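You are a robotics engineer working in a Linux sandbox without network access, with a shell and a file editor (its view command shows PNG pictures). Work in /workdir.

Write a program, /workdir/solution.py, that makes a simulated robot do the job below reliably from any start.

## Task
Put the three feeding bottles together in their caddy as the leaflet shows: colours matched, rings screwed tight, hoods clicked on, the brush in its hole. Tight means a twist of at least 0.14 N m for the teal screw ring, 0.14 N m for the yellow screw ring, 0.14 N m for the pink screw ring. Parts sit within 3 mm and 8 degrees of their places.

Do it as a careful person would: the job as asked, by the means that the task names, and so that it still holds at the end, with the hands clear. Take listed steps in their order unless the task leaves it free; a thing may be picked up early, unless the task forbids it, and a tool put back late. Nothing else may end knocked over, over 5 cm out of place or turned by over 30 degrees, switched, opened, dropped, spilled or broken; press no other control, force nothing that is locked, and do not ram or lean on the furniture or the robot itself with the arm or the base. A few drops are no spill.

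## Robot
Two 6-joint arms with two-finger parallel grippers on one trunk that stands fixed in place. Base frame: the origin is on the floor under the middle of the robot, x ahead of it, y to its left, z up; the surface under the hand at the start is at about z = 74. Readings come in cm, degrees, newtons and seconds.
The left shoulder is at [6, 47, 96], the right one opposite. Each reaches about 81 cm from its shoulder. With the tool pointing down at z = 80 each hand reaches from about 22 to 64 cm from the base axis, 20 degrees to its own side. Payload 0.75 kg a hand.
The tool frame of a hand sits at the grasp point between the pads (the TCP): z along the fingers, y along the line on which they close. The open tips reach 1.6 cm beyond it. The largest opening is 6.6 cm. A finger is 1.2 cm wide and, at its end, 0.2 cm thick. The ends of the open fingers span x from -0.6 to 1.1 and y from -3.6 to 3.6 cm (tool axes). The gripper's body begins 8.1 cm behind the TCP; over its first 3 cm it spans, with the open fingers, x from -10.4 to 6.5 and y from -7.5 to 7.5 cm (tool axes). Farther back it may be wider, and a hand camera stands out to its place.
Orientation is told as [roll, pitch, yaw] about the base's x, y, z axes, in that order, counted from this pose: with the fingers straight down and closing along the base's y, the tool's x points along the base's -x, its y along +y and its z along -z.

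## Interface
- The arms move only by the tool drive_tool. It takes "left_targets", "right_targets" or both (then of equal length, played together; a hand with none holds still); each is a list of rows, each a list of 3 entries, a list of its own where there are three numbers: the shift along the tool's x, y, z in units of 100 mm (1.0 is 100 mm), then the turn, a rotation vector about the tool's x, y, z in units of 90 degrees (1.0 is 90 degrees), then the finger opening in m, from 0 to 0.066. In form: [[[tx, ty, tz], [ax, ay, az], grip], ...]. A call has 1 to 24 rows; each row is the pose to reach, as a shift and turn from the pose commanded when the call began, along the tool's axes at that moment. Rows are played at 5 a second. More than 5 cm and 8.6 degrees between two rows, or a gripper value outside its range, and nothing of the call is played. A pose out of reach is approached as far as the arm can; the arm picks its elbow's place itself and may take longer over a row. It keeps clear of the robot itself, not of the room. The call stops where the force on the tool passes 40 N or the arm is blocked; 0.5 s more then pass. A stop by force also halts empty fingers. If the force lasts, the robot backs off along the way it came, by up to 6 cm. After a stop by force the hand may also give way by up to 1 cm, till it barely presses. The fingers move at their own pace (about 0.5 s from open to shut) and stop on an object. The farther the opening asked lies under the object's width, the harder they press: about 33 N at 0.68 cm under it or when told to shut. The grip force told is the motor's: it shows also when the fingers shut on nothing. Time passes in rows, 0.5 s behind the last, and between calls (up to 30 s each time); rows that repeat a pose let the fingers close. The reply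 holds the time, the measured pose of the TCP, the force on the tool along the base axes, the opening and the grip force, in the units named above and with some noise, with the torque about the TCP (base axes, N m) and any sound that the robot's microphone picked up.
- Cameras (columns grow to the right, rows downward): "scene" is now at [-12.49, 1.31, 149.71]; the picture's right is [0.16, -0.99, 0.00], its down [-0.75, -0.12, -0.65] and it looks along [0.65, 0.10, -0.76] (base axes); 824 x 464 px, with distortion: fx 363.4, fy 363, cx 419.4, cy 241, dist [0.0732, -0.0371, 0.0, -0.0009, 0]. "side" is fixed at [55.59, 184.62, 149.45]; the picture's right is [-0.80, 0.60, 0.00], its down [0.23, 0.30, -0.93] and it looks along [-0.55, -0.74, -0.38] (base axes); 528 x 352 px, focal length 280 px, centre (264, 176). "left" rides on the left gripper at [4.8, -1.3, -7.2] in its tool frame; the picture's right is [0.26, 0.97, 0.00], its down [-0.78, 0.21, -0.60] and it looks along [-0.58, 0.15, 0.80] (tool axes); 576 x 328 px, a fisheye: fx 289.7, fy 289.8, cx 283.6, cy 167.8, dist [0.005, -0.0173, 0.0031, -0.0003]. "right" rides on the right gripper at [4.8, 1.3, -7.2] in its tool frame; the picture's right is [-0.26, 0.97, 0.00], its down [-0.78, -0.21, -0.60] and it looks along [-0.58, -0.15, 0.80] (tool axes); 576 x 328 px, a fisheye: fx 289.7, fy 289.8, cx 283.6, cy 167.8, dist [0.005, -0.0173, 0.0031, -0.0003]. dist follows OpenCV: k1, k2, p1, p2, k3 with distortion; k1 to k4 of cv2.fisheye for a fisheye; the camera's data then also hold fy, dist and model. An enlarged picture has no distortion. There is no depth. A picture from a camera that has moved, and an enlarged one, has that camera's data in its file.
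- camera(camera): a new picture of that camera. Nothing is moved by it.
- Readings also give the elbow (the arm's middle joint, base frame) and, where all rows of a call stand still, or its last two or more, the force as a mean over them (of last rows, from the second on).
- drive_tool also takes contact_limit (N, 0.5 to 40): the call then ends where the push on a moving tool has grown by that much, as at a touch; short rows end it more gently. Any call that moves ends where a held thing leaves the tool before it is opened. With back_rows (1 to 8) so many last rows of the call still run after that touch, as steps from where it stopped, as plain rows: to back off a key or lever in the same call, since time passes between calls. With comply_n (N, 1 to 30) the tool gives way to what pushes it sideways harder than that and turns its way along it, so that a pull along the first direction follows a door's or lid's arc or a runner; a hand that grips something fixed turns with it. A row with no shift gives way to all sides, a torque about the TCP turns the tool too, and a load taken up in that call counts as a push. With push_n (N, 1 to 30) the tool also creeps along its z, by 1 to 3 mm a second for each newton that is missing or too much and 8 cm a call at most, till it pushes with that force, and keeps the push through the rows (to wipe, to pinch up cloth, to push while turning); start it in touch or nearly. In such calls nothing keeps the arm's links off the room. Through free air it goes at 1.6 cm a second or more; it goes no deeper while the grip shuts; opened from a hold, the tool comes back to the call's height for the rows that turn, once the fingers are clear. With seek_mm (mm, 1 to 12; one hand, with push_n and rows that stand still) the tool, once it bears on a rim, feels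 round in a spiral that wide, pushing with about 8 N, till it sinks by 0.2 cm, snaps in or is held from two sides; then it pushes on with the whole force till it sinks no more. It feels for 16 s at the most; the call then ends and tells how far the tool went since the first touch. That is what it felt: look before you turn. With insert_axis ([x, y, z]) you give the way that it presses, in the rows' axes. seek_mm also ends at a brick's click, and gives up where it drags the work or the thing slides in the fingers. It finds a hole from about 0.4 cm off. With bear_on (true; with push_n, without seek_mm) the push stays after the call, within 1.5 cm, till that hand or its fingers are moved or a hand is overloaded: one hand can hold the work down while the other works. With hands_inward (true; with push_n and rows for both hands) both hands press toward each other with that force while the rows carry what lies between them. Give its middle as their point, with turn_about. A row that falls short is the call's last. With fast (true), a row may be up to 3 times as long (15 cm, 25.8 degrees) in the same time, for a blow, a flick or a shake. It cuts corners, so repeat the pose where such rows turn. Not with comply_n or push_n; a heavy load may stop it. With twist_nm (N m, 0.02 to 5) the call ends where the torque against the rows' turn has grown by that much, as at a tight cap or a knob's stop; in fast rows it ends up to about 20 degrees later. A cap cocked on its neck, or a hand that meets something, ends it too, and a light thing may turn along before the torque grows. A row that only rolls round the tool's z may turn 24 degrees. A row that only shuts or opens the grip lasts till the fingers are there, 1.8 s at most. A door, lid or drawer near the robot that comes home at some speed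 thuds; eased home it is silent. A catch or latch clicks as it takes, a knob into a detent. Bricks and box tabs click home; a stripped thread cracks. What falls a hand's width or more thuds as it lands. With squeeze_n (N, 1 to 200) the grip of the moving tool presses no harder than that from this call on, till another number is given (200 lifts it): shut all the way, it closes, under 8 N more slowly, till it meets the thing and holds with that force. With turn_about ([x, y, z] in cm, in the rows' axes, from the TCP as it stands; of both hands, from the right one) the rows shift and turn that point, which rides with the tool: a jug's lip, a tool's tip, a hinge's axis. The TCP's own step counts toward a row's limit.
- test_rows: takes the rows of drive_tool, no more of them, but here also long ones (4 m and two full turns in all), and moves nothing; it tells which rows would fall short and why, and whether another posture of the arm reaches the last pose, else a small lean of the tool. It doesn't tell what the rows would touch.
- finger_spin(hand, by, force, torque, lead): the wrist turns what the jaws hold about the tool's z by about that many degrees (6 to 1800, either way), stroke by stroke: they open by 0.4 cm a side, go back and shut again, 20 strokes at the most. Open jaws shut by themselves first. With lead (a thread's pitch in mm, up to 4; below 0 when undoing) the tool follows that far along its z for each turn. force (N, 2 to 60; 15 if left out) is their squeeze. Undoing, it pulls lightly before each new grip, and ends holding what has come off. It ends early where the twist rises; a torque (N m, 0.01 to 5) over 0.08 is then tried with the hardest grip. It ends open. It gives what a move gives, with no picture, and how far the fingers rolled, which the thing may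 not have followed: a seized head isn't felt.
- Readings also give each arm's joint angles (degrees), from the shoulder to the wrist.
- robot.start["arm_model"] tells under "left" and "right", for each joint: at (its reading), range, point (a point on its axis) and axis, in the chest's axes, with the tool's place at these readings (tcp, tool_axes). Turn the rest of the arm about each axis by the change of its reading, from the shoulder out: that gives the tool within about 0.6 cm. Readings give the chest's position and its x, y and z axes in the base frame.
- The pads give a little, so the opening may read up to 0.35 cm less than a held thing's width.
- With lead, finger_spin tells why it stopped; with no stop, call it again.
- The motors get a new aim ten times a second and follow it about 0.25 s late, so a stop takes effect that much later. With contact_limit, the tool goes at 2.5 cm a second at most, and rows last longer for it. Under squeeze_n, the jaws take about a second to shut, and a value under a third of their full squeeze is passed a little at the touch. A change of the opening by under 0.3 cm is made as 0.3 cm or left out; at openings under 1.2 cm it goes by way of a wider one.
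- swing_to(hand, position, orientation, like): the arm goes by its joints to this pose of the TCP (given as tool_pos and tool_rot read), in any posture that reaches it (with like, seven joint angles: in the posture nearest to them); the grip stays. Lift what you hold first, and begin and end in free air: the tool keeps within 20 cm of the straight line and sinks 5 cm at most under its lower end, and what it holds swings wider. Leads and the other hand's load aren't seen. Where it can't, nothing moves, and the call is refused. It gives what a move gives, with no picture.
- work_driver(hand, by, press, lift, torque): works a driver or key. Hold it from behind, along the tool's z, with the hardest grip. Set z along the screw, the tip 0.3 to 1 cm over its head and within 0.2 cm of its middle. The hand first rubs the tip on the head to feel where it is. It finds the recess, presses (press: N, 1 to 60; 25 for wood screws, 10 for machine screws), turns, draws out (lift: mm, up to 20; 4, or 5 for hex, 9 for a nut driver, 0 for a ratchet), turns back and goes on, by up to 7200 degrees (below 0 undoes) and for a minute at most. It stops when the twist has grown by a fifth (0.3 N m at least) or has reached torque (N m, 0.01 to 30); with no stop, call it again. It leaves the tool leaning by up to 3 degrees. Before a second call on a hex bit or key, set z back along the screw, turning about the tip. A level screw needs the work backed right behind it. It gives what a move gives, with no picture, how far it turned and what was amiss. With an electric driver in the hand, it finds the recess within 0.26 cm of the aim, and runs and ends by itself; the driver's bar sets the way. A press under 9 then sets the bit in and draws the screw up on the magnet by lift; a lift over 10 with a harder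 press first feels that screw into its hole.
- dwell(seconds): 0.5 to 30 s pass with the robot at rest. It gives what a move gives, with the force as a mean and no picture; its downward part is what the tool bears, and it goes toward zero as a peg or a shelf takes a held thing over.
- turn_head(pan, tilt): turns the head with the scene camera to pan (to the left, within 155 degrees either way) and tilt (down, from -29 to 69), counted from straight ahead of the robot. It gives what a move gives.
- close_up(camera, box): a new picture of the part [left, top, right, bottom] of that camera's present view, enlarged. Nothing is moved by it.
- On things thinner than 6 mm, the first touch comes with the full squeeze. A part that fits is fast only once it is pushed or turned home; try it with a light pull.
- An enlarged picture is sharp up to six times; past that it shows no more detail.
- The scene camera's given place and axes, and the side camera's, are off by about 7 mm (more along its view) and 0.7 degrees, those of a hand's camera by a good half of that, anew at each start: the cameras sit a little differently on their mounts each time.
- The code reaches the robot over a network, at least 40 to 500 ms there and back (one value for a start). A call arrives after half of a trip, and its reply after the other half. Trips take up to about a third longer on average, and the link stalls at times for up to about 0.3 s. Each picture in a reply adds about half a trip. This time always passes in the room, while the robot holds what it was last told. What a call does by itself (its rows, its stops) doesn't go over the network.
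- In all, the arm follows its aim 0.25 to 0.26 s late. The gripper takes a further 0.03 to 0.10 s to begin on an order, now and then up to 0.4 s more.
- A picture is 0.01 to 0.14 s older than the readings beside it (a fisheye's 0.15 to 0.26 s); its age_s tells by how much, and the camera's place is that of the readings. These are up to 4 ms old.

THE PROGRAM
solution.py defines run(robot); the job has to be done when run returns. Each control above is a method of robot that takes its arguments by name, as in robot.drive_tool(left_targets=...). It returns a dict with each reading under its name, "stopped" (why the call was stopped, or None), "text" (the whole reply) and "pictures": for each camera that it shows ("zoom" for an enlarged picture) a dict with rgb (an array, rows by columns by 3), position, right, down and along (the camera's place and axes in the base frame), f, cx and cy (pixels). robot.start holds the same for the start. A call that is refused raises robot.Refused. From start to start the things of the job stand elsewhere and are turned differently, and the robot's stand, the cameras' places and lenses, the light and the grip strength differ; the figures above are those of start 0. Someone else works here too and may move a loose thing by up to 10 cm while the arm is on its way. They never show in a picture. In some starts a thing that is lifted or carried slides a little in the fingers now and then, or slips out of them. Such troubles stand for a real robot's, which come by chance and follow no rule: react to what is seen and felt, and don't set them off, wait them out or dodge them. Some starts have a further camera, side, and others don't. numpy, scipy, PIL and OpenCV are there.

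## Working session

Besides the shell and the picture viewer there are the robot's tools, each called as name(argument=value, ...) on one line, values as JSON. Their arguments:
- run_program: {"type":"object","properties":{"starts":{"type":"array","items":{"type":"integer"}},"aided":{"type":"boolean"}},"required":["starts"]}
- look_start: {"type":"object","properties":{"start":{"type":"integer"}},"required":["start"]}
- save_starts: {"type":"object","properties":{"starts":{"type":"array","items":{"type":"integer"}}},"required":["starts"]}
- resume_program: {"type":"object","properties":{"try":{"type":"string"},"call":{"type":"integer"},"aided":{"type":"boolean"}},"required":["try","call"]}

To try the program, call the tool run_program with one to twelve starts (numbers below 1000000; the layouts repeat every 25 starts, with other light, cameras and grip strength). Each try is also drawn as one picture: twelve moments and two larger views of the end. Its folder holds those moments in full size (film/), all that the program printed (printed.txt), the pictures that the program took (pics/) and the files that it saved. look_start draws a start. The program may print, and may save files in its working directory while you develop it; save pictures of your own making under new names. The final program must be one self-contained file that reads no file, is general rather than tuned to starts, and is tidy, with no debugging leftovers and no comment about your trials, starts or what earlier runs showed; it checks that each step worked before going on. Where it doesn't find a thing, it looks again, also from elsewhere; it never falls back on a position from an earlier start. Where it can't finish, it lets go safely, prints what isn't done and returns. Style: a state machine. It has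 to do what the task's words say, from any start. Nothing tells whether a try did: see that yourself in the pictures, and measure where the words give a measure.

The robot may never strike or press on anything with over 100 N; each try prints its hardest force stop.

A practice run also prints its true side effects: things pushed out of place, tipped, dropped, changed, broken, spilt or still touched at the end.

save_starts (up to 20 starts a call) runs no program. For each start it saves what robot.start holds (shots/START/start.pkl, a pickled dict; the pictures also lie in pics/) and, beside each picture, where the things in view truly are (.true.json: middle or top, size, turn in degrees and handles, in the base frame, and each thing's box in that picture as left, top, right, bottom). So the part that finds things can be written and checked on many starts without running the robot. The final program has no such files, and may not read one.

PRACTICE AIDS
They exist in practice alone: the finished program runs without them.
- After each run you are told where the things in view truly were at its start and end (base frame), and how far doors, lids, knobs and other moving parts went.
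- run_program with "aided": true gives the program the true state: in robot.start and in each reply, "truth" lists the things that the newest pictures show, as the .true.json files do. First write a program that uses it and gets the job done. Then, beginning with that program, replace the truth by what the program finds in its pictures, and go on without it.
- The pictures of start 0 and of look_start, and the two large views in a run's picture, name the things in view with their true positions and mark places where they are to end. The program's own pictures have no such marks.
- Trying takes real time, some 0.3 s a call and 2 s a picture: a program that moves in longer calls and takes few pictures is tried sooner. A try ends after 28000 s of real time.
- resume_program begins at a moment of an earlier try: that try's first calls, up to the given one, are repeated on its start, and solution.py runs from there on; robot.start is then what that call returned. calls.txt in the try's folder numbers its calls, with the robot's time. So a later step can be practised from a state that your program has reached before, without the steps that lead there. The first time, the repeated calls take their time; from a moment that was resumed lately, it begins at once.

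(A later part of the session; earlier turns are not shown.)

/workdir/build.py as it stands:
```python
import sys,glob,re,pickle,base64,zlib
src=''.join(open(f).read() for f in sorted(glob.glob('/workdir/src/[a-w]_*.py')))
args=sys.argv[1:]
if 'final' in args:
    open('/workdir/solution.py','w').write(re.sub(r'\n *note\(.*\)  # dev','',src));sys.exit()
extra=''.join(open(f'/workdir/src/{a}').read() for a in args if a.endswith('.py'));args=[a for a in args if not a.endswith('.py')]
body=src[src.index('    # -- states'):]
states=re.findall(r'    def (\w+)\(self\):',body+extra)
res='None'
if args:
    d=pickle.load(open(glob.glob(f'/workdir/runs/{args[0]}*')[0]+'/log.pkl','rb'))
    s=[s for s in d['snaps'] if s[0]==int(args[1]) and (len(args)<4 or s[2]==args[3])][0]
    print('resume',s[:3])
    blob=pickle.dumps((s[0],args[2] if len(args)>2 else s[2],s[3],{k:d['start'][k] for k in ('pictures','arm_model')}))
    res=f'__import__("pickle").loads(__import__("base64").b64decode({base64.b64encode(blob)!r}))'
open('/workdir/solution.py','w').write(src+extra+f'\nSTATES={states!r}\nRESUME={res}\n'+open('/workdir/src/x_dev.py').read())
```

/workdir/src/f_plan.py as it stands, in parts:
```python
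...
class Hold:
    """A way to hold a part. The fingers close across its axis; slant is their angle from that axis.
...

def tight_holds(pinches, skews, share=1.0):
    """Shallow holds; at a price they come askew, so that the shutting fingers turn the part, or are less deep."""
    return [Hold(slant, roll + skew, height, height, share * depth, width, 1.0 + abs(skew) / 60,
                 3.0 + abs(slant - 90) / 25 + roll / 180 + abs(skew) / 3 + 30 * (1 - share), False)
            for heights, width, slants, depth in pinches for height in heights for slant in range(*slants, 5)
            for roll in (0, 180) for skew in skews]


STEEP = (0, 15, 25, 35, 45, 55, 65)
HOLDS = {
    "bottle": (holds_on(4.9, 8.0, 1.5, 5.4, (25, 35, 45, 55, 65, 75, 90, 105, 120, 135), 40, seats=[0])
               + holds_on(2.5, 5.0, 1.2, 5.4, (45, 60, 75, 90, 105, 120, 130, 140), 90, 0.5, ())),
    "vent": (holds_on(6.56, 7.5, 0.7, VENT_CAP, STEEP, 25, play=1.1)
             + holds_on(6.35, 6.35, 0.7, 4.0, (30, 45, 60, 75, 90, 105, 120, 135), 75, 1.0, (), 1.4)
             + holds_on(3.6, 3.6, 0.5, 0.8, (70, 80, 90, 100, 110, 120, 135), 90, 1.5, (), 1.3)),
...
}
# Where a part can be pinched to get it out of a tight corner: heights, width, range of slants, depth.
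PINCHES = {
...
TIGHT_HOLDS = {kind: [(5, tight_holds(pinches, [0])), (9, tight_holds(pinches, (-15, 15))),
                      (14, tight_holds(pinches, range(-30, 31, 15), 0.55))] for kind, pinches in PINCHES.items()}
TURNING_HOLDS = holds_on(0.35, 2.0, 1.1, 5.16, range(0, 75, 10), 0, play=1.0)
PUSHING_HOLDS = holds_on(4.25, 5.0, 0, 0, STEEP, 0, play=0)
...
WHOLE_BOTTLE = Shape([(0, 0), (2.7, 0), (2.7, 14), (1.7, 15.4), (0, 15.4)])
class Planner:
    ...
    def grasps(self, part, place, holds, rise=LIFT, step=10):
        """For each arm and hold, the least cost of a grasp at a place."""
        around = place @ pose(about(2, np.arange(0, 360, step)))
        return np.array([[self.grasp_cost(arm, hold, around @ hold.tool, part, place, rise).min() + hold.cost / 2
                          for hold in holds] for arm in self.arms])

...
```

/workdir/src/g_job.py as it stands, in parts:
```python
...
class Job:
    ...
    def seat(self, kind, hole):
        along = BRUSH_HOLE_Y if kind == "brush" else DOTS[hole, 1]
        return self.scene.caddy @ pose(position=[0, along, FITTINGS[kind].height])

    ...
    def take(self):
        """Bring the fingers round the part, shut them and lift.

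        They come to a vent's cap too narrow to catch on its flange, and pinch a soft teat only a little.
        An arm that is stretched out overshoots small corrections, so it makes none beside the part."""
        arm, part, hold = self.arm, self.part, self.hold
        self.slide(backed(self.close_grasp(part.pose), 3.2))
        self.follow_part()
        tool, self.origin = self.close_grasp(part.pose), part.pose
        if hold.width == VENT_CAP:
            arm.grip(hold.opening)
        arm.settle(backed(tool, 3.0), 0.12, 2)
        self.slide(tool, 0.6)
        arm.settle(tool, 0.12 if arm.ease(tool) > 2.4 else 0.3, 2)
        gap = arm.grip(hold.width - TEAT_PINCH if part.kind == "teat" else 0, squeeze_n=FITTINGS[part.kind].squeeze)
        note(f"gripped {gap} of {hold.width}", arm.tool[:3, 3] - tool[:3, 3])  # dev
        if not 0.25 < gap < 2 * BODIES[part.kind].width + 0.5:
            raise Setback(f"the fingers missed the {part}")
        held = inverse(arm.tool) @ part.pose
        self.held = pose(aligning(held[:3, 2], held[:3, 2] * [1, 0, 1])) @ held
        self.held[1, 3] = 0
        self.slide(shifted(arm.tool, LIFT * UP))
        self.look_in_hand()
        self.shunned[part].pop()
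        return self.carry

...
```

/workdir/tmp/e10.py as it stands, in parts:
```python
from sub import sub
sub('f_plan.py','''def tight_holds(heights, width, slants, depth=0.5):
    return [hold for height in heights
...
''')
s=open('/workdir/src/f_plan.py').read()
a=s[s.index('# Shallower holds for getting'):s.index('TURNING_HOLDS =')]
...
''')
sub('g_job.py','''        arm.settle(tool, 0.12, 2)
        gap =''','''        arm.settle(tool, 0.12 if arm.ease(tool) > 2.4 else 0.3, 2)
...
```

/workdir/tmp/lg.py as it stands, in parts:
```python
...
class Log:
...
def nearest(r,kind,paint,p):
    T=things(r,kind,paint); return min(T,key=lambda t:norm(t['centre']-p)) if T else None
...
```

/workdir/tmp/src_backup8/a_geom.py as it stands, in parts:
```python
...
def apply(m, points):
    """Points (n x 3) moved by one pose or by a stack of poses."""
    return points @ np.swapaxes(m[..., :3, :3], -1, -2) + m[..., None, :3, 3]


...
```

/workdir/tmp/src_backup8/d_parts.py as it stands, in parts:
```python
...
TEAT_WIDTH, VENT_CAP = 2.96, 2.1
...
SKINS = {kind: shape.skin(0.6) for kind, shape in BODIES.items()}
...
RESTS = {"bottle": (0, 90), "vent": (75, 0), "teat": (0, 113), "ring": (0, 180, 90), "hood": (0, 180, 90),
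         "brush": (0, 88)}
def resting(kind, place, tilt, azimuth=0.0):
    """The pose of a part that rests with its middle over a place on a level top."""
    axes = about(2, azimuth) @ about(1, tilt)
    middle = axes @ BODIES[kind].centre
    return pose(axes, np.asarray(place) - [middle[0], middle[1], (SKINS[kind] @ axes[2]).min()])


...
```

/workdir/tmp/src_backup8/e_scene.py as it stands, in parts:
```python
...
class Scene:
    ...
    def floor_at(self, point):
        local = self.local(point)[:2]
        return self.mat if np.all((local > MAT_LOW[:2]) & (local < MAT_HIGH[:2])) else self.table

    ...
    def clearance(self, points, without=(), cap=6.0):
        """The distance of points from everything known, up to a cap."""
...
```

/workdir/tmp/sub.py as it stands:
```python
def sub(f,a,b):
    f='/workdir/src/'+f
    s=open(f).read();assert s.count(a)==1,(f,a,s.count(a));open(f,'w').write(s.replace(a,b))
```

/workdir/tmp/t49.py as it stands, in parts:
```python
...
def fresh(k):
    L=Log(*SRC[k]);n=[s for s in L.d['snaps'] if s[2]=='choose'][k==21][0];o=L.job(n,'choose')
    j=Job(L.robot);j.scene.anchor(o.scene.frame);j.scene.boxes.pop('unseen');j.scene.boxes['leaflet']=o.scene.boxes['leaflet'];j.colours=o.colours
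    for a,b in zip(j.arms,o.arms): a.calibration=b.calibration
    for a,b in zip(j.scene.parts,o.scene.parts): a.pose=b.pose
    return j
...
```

```bash
cd /workdir/runs; sed -n '5,45p' 031_start165/notes.txt | cut -c1-200; echo; sed -n '5,36p' 031_start153/notes.txt | cut -c1-200;  echo; sed -n '5,16p' 031_start135/notes.txt | cut -c1-200
```

```text
[145 277s] STATE choose 
[145 277s] TEST 0 teal ring tilt 2 ('right', 40, 0, 5.16, np.float64(1.5))
[145 277s] STATE inspect teal ring
[149 318s] other way up 0.57 against 0.88
[149 318s] follow teal ring [63.46 -4.89 75.17] [-0.   -0.01  1.  ] moved [ 0.16  0.24 -0.01] share 0.88 cover 0.98 sight 0.92
[149 318s] SETBACK there is no room for the right hand at the teal ring
[149 318s] STATE recover teal ring
[152 324s] STATE search teal ring
[158 335s] search teal ring True [63.32 -5.11 76.7 ] lost []
[158 335s] STATE choose teal ring
[158 335s] TEST 0 teal ring tilt 2 ('right', 35, 0, 5.16, np.float64(1.4600615234882723))
[158 335s] STATE inspect teal ring
[161 350s] other way up 0.53 against 0.85
[161 350s] follow teal ring [63.43 -4.96 75.21] [-0.   -0.02  1.  ] moved [ 0.11  0.12 -0.12] share 0.85 cover 0.99 sight 0.93
[164 356s] follow teal ring [63.35 -5.15 75.28] [ 0.02 -0.    1.  ] moved [-0.05 -0.17  0.06] share 0.64 cover 0.97 sight 0.89
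[164 356s] STATE take teal ring
[164 356s] SETBACK there is no room for the right hand at the teal ring
[164 356s] STATE recover teal ring
[167 362s] STATE search teal ring
[173 371s] search teal ring True [63.3  -5.12 76.66] lost []
[173 371s] STATE choose teal ring
[173 371s] TEST 0 teal ring tilt 1 ('right', 35, 0, 5.16, np.float64(1.5))
[173 371s] STATE inspect teal ring
[176 388s] other way up 0.55 against 0.87
[176 388s] follow teal ring [63.43 -4.94 75.19] [ 0.   -0.02  1.  ] moved [ 0.13  0.15 -0.11] share 0.87 cover 0.97 sight 0.89
[179 393s] follow teal ring [63.35 -5.12 75.29] [0.03 0.   1.  ] moved [-0.03 -0.15  0.1 ] share 0.68 cover 0.96 sight 0.87
[179 393s] STATE take teal ring
[179 393s] SETBACK there is no room for the right hand at the teal ring
[179 393s] STATE recover teal ring
[182 399s] STATE search teal ring
[188 409s] search teal ring True [63.31 -5.11 76.68] lost []
[188 409s] STATE choose teal ring
[188 409s] TEST 0 teal ring tilt 2 ('right', 40, 0, 5.16, np.float64(1.5))
[188 409s] STATE inspect teal ring
[191 421s] other way up 0.53 against 0.85
[191 421s] follow teal ring [63.4  -4.96 75.2 ] [ 0.   -0.02  1.  ] moved [ 0.09  0.13 -0.12] share 0.85 cover 0.98 sight 0.93
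[195 430s] follow teal ring [63.34 -5.13 75.28] [ 0.02 -0.01  1.  ] moved [-0.04 -0.17  0.08] share 0.67 cover 0.93 sight 0.85
[195 430s] STATE take teal ring
[198 433s] follow teal ring [63.34 -5.15 75.27] [ 0.02 -0.    1.  ] moved [-0.   -0.   -0.01] share 0.62 cover 0.98 sight 0.71
[201 438s] gripped 5.08 of 5.16 [0.11 0.1  0.15]
[204 441s] in hand [1.33 0.01 2.33] [-0.63  0.01 -0.77] moved [-0.04  0.01  0.16] 1.2 share 0.83 gap 5.08

[144 267s] STATE choose 
[144 267s] TEST 0 teal ring tilt 4 ('right', 45, 0, 5.16, np.float64(1.5))
[144 267s] STATE inspect teal ring
[149 310s] other way up 0.40 against 0.57
[149 310s] follow teal ring [ 68.27 -10.37  75.04] [-0.01  0.01  1.  ] moved [ 0.06  0.3  -0.08] share 0.57 cover 0.94 sight 0.96
[152 316s] follow teal ring [ 68.28 -10.72  75.13] [-0.02  0.02  1.  ] moved [-0.   -0.34  0.09] share 0.58 cover 0.98 sight 0.94
[152 316s] STATE take teal ring
[155 319s] follow teal ring [ 68.27 -10.71  75.12] [-0.02  0.02  1.  ] moved [ 0.    0.01 -0.01] share 0.52 cover 0.95 sight 0.96
[158 324s] gripped 5.07 of 5.16 [0.08 0.04 0.07]
[161 327s] in hand [ 1.37 -0.04  2.16] [-0.72 -0.02 -0.7 ] moved [-0.01 -0.04  0.12] 1.5 share 0.66 gap 5.07
[161 327s] STATE carry teal ring
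[163 333s] SETBACK the right arm was stopped: stopped in row 7 (right hand): the held thing left the tool; the commanded pose is now the measured one
[163 333s] STATE recover teal ring
[166 339s] STATE search teal ring
[172 348s] search teal ring True [ 68.75 -10.13  76.63] lost []
[172 348s] STATE choose teal ring
[172 348s] TEST 0 teal ring tilt 6 ('right', 50, 0, 5.16, np.float64(1.5))
[172 348s] STATE inspect teal ring
[176 366s] other way up 0.57 against 0.94
[176 366s] follow teal ring [ 68.91 -10.23  75.02] [-0.01  0.    1.  ] moved [ 0.15 -0.09 -0.24] share 0.94 cover 0.99 sight 0.97
[176 366s] SETBACK there is no room for the right hand at the teal ring
[176 366s] STATE recover teal ring
[179 372s] STATE search teal ring
[185 382s] search teal ring True [ 68.78 -10.1   76.56] lost []
[185 382s] STATE choose teal ring
[185 382s] TEST 0 teal ring tilt 2 ('right', 45, 0, 5.16, np.float64(1.4460155108391488))
[185 382s] STATE inspect teal ring
[188 394s] other way up 0.50 against 0.82
[188 394s] follow teal ring [68.81 -9.93 75.05] [ 0.   -0.01  1.  ] moved [ 0.03  0.16 -0.15] share 0.82 cover 0.97 sight 0.87
[191 400s] follow teal ring [ 68.75 -10.15  75.17] [0.01 0.   1.  ] moved [-0.05 -0.21  0.12] share 0.56 cover 0.95 sight 0.96
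[191 400s] STATE take teal ring
[194 403s] follow teal ring [ 68.76 -10.15  75.16] [0.01 0.   1.  ] moved [ 0.01  0.   -0.02] share 0.47 cover 0.93 sight 0.94

[146 280s] STATE choose 
[146 280s] TEST 0 purple vent tilt 75 ('right', 65, 0, 2.1, np.float64(7.444932844792311))
[146 280s] STATE inspect purple vent
[151 324s] follow purple vent [60.12  1.1  75.42] [ 0.59 -0.77  0.25] moved [ 0.38 -0.07 -0.02] share 0.79 cover 0.94 sight 0.94
[154 330s] follow purple vent [59.83  1.21 75.61] [ 0.59 -0.77  0.25] moved [-0.3   0.09  0.19] share 0.81 cover 0.94 sight 0.96
[154 330s] STATE take purple vent
[157 333s] follow purple vent [59.77  1.19 75.64] [ 0.59 -0.77  0.24] moved [-0.04 -0.    0.01] share 0.75 cover 0.91 sight 1.00
[161 340s] gripped 1.97 of 2.1 [ 0.12 -0.01  0.62]
[164 342s] in hand [ 7.07 -0.13  4.19] [-0.94  0.02 -0.35] moved [ 0.05 -0.13 -0.28] 4.7 share 0.68 gap 1.97
[164 342s] STATE carry purple vent
[167 352s] in hand [ 7.09 -0.12  4.13] [-0.94  0.02 -0.34] moved [ 0.03  0.01 -0.06] 0.3 share 0.82 gap 1.97
[167 352s] STATE set_down purple vent
```

```bash
cd /workdir/tmp; export OMP_NUM_THREADS=1 OPENBLAS_NUM_THREADS=1; cat > t69.py <<'E'
from lg import *
for run,st,a,b in ((31,135,155,164),(30,135,157,165),(31,160,155,165)):
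    L=Log(run,st);A={x[0]:x for x in L.d['aims']};print(run,st)
    for n in range(a,b):
        c=L.calls[n];r=c[3]
        t=nearest(r,'vent','purple',np.array([62,0,76]))
        print(n,c[1],c[2].get('right_targets'),r.get('right_tool_pos'),r.get('right_contact_force'),r.get('right_finger_gap'),t and (t['centre'],t['yaw']),*((A[n][2],A[n][2]-A[n][3]) if n in A else ()))
E
python3 t69.py
```

```text
31 135
155 drive_tool 4 [63.31, -7.18, 80.97] [-10.7, -6.1, 2.7] 3.19 ([62.0, -1.1, 76.3], 36.0) [29.1  60.12 49.32 39.36 33.98 43.5 ] [ 0.12 -0.16 -1.48 -0.24  0.28  0.6 ]
156 dwell None [63.31, -7.17, 80.98] [-9.3, -5.6, 2.8] 3.19 ([62.0, -1.1, 76.3], 36.0)
157 close_up None None None None ([62.0, -1.1, 76.3], 36.0)
158 drive_tool 4 [63.34, -7.14, 80.95] [-11.1, -5.6, 2.6] 3.19 ([62.0, -1.1, 76.3], 36.0) [29.1  60.12 49.32 39.36 33.98 43.5 ] [ 0.12 -0.32 -1.21 -0.24  0.17  0.6 ]
159 drive_tool 1 [63.49, -7.0, 80.78] [-11.5, -5.7, 2.2] 3.19 ([62.0, -1.1, 76.3], 36.0) [28.77 61.18 47.34 38.73 35.31 44.75] [-0.15 -0.29 -1.33 -0.28  0.32  0.45]
160 drive_tool 5 [64.48, -5.2, 78.74] [-13.7, -6.8, 4.3] 3.19 ([62.0, -1.0, 76.3], 35.0) [30.06 69.71 34.2  34.77 38.63 49.85] [ 0.15 -0.11 -1.59 -0.24  0.55  0.25]
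161 drive_tool 4 [64.58, -5.17, 79.26] [-15.9, -8.7, 4.8] 1.97 ([62.0, -0.9, 76.6], 38.0) [30.06 69.71 34.2  34.77 38.63 49.85] [ 0.24 -0.01 -0.82 -0.04 -0.28  0.25]
162 drive_tool 4 [64.5, -5.19, 82.25] [13.1, 6.9, -5.3] 1.97 ([62.0, -1.0, 79.6], 38.0) [29.95 63.89 35.44 33.15 41.26 51.77] [ 0.13 -2.61 -0.12  0.24 -0.2  -0.23]
163 dwell None [64.5, -5.19, 82.3] [13.0, 7.2, -5.0] 1.97 ([62.0, -1.0, 79.6], 38.0)
30 135
157 close_up None None None None ([62.0, -1.1, 76.3], 36.0)
158 drive_tool 4 [63.35, -7.14, 80.95] [-8.8, -4.3, 2.0] 3.19 ([62.0, -1.1, 76.3], 36.0) [29.16 60.18 49.2  38.95 33.96 43.81] [ 0.04 -0.07 -1.72 -0.25  0.75  0.61]
159 drive_tool 1 [63.41, -6.87, 80.7] [-10.5, -5.5, 2.4] 3.19 ([62.0, -1.1, 76.3], 36.0) [28.86 61.49 46.82 38.13 35.62 45.3 ] [-0.27 -0.15 -1.48  0.03  0.43  0.1 ]
160 drive_tool 1 [63.56, -7.0, 80.77] [-11.3, -6.1, 2.4] 3.19 ([62.0, -1.1, 76.3], 36.0) [28.73 61.49 46.66 38.13 35.81 45.3 ] [-0.23 -0.28 -1.23  0.23  0.31  0.  ]
161 drive_tool 5 [64.48, -5.12, 78.79] [-12.6, -7.9, 4.1] 3.19 ([62.0, -1.0, 76.3], 34.0) [30.14 69.82 33.97 34.2  38.65 50.36] [ 0.06  0.01 -1.66 -0.1   0.63  0.06]
162 drive_tool 1 [64.78, -4.92, 79.59] [-18.9, -9.8, 6.4] 3.19 ([62.2, -0.8, 76.3], 34.0) [29.91 70.03 33.97 34.57 37.7  49.96] [-0.17  0.32 -0.72  0.27 -0.38 -0.14]
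163 drive_tool 1 [64.35, -5.14, 78.41] [7.3, 3.7, 7.5] 3.19 ([64.6, 4.4, 75.7], -118.0) [29.81 70.65 34.69 34.57 38.63 49.96] [-0.2   0.79 -1.71 -0.93  1.16  0.96]
164 drive_tool 4 [64.29, -5.27, 78.33] [-7.8, -3.9, 6.9] 0.0 ([64.6, 4.4, 75.7], -118.0) [29.81 70.65 34.69 34.57 38.63 49.96] [-0.11  0.77 -1.61 -0.64  0.62  0.16]
31 160
155 close_up None None None None ([62.0, -1.1, 76.3], 35.0)
156 drive_tool 4 [63.06, -6.84, 81.22] [-11.3, -5.7, 2.5] 3.1 ([62.0, -1.1, 76.3], 35.0) [  29.49   60.05   48.29   37.02   35.9  -133.47] [ 0.04 -0.36 -1.11  0.33  0.51  0.03]
157 dwell None [63.11, -6.8, 81.2] [-10.9, -5.9, 3.0] 3.1 ([62.0, -1.1, 76.3], 35.0)
158 close_up None None None None ([62.0, -1.1, 76.3], 35.0)
159 drive_tool 4 [63.11, -6.79, 81.2] [-10.5, -5.2, 2.3] 3.1 ([62.0, -1.1, 76.3], 35.0) [  29.49   60.05   48.29   37.02   35.9  -133.47] [ 0.03 -0.58 -0.68  0.52  0.33 -0.17]
160 drive_tool 1 [63.08, -6.64, 81.15] [0.9, 0.3, 2.0] 3.1 ([62.0, -1.1, 76.3], 35.0) [  29.67   60.18   48.96   37.2    35.08 -133.67] [ 0.08 -0.51 -0.15  0.3  -0.03  0.03]
161 drive_tool 1 [63.01, -6.7, 80.98] [5.9, 2.4, -5.1] 3.1 ([62.0, -1.1, 76.3], 35.0) [  29.38   58.16   49.45   37.58   34.62 -134.37] [-0.19 -2.49 -0.04  0.39 -0.29  0.13]
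162 drive_tool 5 [64.12, -5.03, 78.8] [-12.1, -6.4, 3.2] 3.1 ([62.0, -1.1, 76.3], 35.0) [  30.54   68.49   36.12   34.16   37.94 -129.36] [ 0.22 -0.64 -0.61  0.16 -0.08  0.44]
163 drive_tool 4 [64.17, -4.97, 78.76] [6.4, 3.2, 2.0] 1.95 ([61.9, -1.1, 76.3], 36.0) [  30.54   68.49   36.12   34.16   37.94 -129.36] [ 0.2  -0.96 -0.08  0.25 -0.19  0.14]
164 drive_tool 4 [64.02, -4.92, 81.74] [15.4, 9.3, -5.3] 1.95 ([61.8, -1.1, 79.2], 36.0) [  30.16   63.55   36.76   32.29   40.45 -127.41] [-0.31 -2.24 -0.98  0.    0.6   0.39]
```

```bash
cd /workdir/tmp; export OMP_NUM_THREADS=1 OPENBLAS_NUM_THREADS=1; cat > t70.py <<'E'
from t49 import *
k=int(sys.argv[1]);bottles=int(sys.argv[2])
j=fresh(k);sc=j.scene;pl=j.planner;rng=np.random.default_rng(k)
for p in sc.parts: p.pose=None
if bottles: sc.posts=sc.posts+[(WHOLE_BOTTLE,j.seat('bottle',h)) for h in range(3)]
for kind in ('vent','teat','ring','hood'):
    p=[q for q in sc.parts if q.kind==kind][0];n=0;res=[]
    while n<50:
        spot=sc.spot(rng.uniform(5,16),rng.uniform(-20,18));spot[2]=sc.floor_at(spot)
        tilt=rng.choice(RESTS[kind][:1] if kind=='vent' else RESTS[kind]);P=resting(kind,spot,tilt,rng.uniform(0,360));sk=apply(P,SKINS[kind])
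        if sc.clearance(sk,[p,'table','mat']).min()<0.1 or sc.clearance(sk,[p]).min()<-0.2: continue
        p.pose=P;n+=1
        if np.isfinite(pl.grasps(p,P,HOLDS[kind],step=5).min()): res.append('usual');continue
        T=TIGHT_HOLDS[kind];odd=lambda h:h.width==1.05 or h.width==.8 and h.height<1.4
        for lab,H in (('tight',[h for h in T[0][1] if not odd(h)]),('askew',[h for h in T[1][1] if not odd(h)]),('shallow',[h for h in T[2][1] if not odd(h)]),('odd',[h for t in T for h in t[1] if odd(h)])):
            if H and np.isfinite(pl.grasps(p,P,H,step=5).min()): res.append(lab);break
        else: res.append('none')
    print(kind,dict(collections.Counter(res)),flush=True)
    p.pose=None
E
(python3 t70.py 10 0 > o1.txt;python3 t70.py 11 0 >> o1.txt) & (python3 t70.py 10 1 > o2.txt;python3 t70.py 11 1 >> o2.txt); wait; cat o1.txt; echo; cat o2.txt
```

```text
vent {'usual': 42, 'tight': 3, 'askew': 3, 'shallow': 1, 'none': 1}
teat {'shallow': 10, 'usual': 29, 'odd': 2, 'tight': 3, 'askew': 3, 'none': 3}
ring {'usual': 33, 'none': 5, 'shallow': 5, 'tight': 5, 'askew': 2}
hood {'none': 4, 'tight': 13, 'usual': 32, 'shallow': 1}
vent {'shallow': 4, 'none': 26, 'usual': 20}
teat {'odd': 8, 'usual': 12, 'none': 25, 'shallow': 3, 'askew': 1, 'tight': 1}
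ring {'usual': 16, 'askew': 1, 'tight': 4, 'none': 25, 'shallow': 4}
hood {'shallow': 7, 'none': 25, 'usual': 8, 'tight': 10}

vent {'usual': 27, 'tight': 3, 'none': 16, 'shallow': 2, 'askew': 2}
teat {'none': 17, 'usual': 19, 'odd': 7, 'shallow': 4, 'tight': 2, 'askew': 1}
ring {'shallow': 10, 'none': 18, 'usual': 17, 'askew': 1, 'tight': 4}
hood {'none': 19, 'tight': 7, 'usual': 22, 'shallow': 1, 'askew': 1}
vent {'none': 30, 'usual': 15, 'askew': 1, 'shallow': 3, 'tight': 1}
teat {'none': 34, 'odd': 6, 'usual': 7, 'shallow': 2, 'askew': 1}
ring {'usual': 8, 'none': 33, 'tight': 2, 'shallow': 2, 'askew': 5}
hood {'none': 36, 'tight': 3, 'usual': 5, 'shallow': 2, 'askew': 4}
```

```bash
cd /workdir/tmp; export OMP_NUM_THREADS=1 OPENBLAS_NUM_THREADS=1; cat > e11.py <<'E'
from sub import sub
s=open('/workdir/src/f_plan.py').read()
a=s[s.index('def tight_holds'):s.index('STEEP = ')]
sub('f_plan.py',a,'''def tight_holds(pinches, skews, share=1.0):
    """Shallow holds; at a price they come askew, so that the shutting fingers turn the part, or are less deep."""
    return [Hold(slant, roll + skew, height, height, share * depth, width, 1.0 + abs(skew) / 60,
                 cost + abs(slant - 90) / 25 + roll / 180 + abs(skew) / 3 + 30 * (1 - share), False)
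            for heights, width, slants, depth, cost in pinches for height in heights for slant in range(*slants, 5)
            for roll in (0, 180) for skew in skews]


''')
s=open('/workdir/src/f_plan.py').read()
a=s[s.index('# Where a part can be pinched'):s.index('TURNING_HOLDS =')]
sub('f_plan.py',a,'''# Where a part can be pinched to get it out of a tight corner: heights, width, range of slants, depth, cost.
PINCHES = {
    "bottle": [((2.0, 4.0, 7.0), 5.4, (30, 150), 0.8, 3)],
    "vent": [([7.3], VENT_CAP, (20, 70), 0.5, 3), ([6.35], 4.0, (20, 150), 0.5, 3),
             ((1.3, 2.5, 3.5, 4.2), 0.8, (55, 145), 0.4, 3)],
    "teat": [([1.2], TEAT_WIDTH, (0, 70), 0.5, 3), ([0.15], 4.04, (40, 170), 0.5, 3), ([3.2], 1.05, (0, 120), 0.5, 25)],
    "ring": [([1.5], 5.16, (0, 180), 0.6, 3)],
    "hood": [((1.6, 2.2), 5.1, (0, 180), 0.6, 3)],
    "brush": [((3.0, 5.0), 1.2, (40, 140), 0.5, 3)],
}
# Sets of further holds; each comes into question where all before it cost more than its bound.
TIGHT_HOLDS = {kind: [(5, tight_holds(pinches, [0])), (7, tight_holds(pinches, (-15, 15))),
                      (14, tight_holds(pinches, range(-30, 31, 15), 0.55))] for kind, pinches in PINCHES.items()}
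''')
sub('g_job.py','An arm that is stretched out overshoots small corrections, so it makes none beside the part.','An arm that is stretched out follows small corrections badly, so beside the part it makes only large ones.')
E
python3 e11.py; cd ..; awk 'length>120' src/[a-w]_*.py | grep -v '# dev'; cat > src/x_cap.py <<'E'


CAP = 620
E
python3 build.py x_cap.py 030_start135 173 choose; grep -n 'start135' -r runs/030_start135/calls.txt | head -3; sed -n 170,176p runs/030_start135/calls.txt | cut -c1-100
```

```text
resume (173, 358.9, 'choose')
170 354.3 s close_up
171 357.7 s drive_tool
172 358.9 s dwell
173 359.1 s close_up
174 365.0 s drive_tool
175 366.2 s dwell
176 366.4 s close_up
```

resume_program(try="030_start135", call=173, aided=true)

```text
start 135: the program ran to its end; ended at 623 s after 123 calls; force stops 0; side effects: none; picture: runs/032_start135/film.png
truly, at the start (base frame, cm): teal feeding bottle middle [43.2, 19.9, 80.4], turned -44.0 degrees; vent tube middle [33.1, -5.6, 75.7], turned -86.0 degrees; bottle teat middle [44.1, -9.6, 77.0], turned -9.0 degrees; yellow feeding bottle middle [58.2, 45.0, 76.7], turned -4.0 degrees; vent tube middle [48.9, 38.1, 77.7], turned -46.0 degrees; bottle teat middle [38.8, -26.0, 77.0], turned -171.0 degrees; pink feeding bottle middle [32.9, 33.1, 80.4], turned 115.0 degrees; vent tube middle [62.0, -1.1, 76.3], turned 36.0 degrees; bottle teat middle [29.9, 13.6, 76.6], turned 16.0 degrees; teat brush middle [38.5, -13.0, 80.9], turned -90.0 degrees; teal screw ring middle [66.3, -33.0, 75.9], turned -135.0 degrees; teal teat hood middle [45.0, -40.4, 76.1], turned -5.0 degrees; yellow screw ring middle [35.2, -39.8, 75.3], turned 32.0 degrees; yellow teat hood middle [29.3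, -22.5, 76.6], turned -44.0 degrees; pink screw ring middle [55.3, -40.2, 75.3], turned -151.0 degrees; pink teat hood middle [57.3, -28.2, 77.1], turned 6.0 degrees
truly, at the end (base frame, cm): teal feeding bottle middle [53.6, 10.2, 81.1], turned 86.0 degrees; vent tube middle [33.1, -5.6, 75.7], turned -86.0 degrees; bottle teat middle [44.1, -9.6, 77.0], turned -9.0 degrees; yellow feeding bottle middle [53.5, 1.8, 81.1], turned -131.0 degrees; vent tube middle [48.9, 38.1, 77.7], turned -46.0 degrees; bottle teat middle [38.8, -26.0, 77.0], turned -171.0 degrees; pink feeding bottle middle [34.6, 6.9, 80.4], turned 119.0 degrees; vent tube middle [39.7, 2.7, 76.3], turned -81.0 degrees; bottle teat middle [29.9, 13.6, 76.5], turned 16.0 degrees; teat brush middle [38.5, -13.0, 80.9], turned -90.0 degrees; teal screw ring middle [66.3, -33.0, 75.9], turned -135.0 degrees; teal teat hood middle [45.0, -40.4, 76.1], turned -5.0 degrees; yellow screw ring middle [35.2, -39.8, 75.3], turned 32.0 degrees; yellow teat hood middle [29.3, -22.5, 76.5], turned -44.0 degrees; pink screw ring middle [55.3, -40.2, 75.3], turned -151.0 degrees; pink teat hood middle [57.3, -28.2, 77.1], turned 6.0 degrees
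Traceback (most recent call last):
  File "solution.py", line 2285, in run
    try: job.run()
         ~~~~~~~^^
  File "solution.py", line 2198, in run
    state = state()
  File "solution.py", line 2267, in g
    try: return f(self)
                ~^^^^^^
  File "solution.py", line 1971, in inspect
    self.travel(arm, aside)
    ~~~~~~~~~~~^^^^^^^^^^^^
  File "solution.py", line 1606, in travel
    self.go(arm, goal)
    ~~~~~~~^^^^^^^^^^^
  File "solution.py", line 1621, in go
    self.drive(arm, path)
    ~~~~~~~~~~^^^^^^^^^^^
  File "solution.py", line 1624, in drive
    stopped = arm.follow(path, **options)
  File "solution.py", line 301, in follow
    return self.send(aims, **options)
           ~~~~~~~~~^^^^^^^^^^^^^^^^^
  File "solution.py", line 2291, in _logged
    r = _send(self, aims, **o)
  File "solution.py", line 281, in send
    reply = self.robot.drive_tool(**{self.name + "_targets": rows}, **options)
  File "solution.py", line 2225, in call
    if s.t > CAP: raise KeyboardInterrupt('time cap')
                  ^^^^^^^^^^^^^^^^^^^^^^^^^^^^^^^^^^^
KeyboardInterrupt: time cap

calls 297 time 623 cpu 83 views 28 rss 168
```

```bash
cd /workdir; head -24 runs/032_start135/notes.txt | cut -c1-200; python3 build.py; tail -c 300 solution.py
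```

```text
[173 0s] STATE choose purple vent
[173 0s] STATE review purple vent
[180 374s] caddy [array([ 0.02, -0.01,  0.  ]), array([ 0.01,  0.02, -0.04])]
[180 374s] STATE choose purple vent
[180 374s] move purple vent left 120 0 0.8 hole None [36.52  0.58 75.48]
[180 374s] STATE inspect purple vent
[183 408s] follow purple vent [61.1   3.9  75.55] [ 0.99 -0.06  0.1 ] moved [ 0.06 -0.06  0.08] share 0.84 cover 0.96 sight 1.00
[186 415s] follow purple vent [61.08  4.01 75.61] [ 0.99 -0.07  0.09] moved [-0.02  0.06  0.02] share 0.80 cover 0.96 sight 0.90
[186 415s] STATE take purple vent
[189 418s] follow purple vent [61.08  3.99 75.6 ] [ 0.99 -0.07  0.09] moved [-0. -0.  0.] share 0.79 cover 0.97 sight 0.71
[193 424s] gripped 0.65 of 0.8 [ 0.07 -0.02  0.19]
[196 427s] in hand [ 4.    0.05 -0.45] [-0.86 -0.    0.5 ] moved [0.01 0.05 0.18] 0.3 share 0.88 gap 0.65
[196 427s] STATE carry purple vent
[200 436s] in hand [ 4.02  0.01 -0.71] [-0.85 -0.    0.53] moved [ 0.02 -0.03 -0.27] 1.8 share 0.82 gap 0.65
[200 436s] STATE set_down purple vent
[205 443s] follow purple vent [36.77  0.55 75.29] [0.85 0.46 0.27] moved [ 0.32 -0.07 -0.16] share 0.78 cover 0.98 sight 1.00
[205 443s] STATE choose purple vent
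[205 443s] move teal bottle left 35 0 5.4 hole 0 [53.74  9.77 75.7 ]
[205 443s] STATE inspect teal bottle
[210 461s] follow teal bottle [43.14 19.   75.  ] [-0.01 -0.01  1.  ] moved [-0.26 -0.46 -0.15] share 0.92 cover 1.00 sight 1.00
[213 466s] follow teal bottle [43.37 19.41 75.2 ] [-0.  0.  1.] moved [0.23 0.43 0.21] share 0.61 cover 0.97 sight 0.76
[213 466s] STATE take teal bottle
[216 469s] follow teal bottle [43.36 19.41 75.21] [0.   0.01 1.  ] moved [0.   0.01 0.01] share 0.59 cover 0.96 sight 0.69
[222 477s] gripped 5.23 of 5.4 [ 0.16 -0.1   0.17]
:.0f} views {len(DEV["views"])} rss {__import__("resource").getrusage(0).ru_maxrss // 1024}')
_send = Arm.send
def _logged(self, aims, **o):
    r = _send(self, aims, **o)
    DEV.setdefault('aims', []).append((TAP.n, self.name, np.array(aims[-1]), self.q.copy(), r))
    return r
Arm.send = _logged
```

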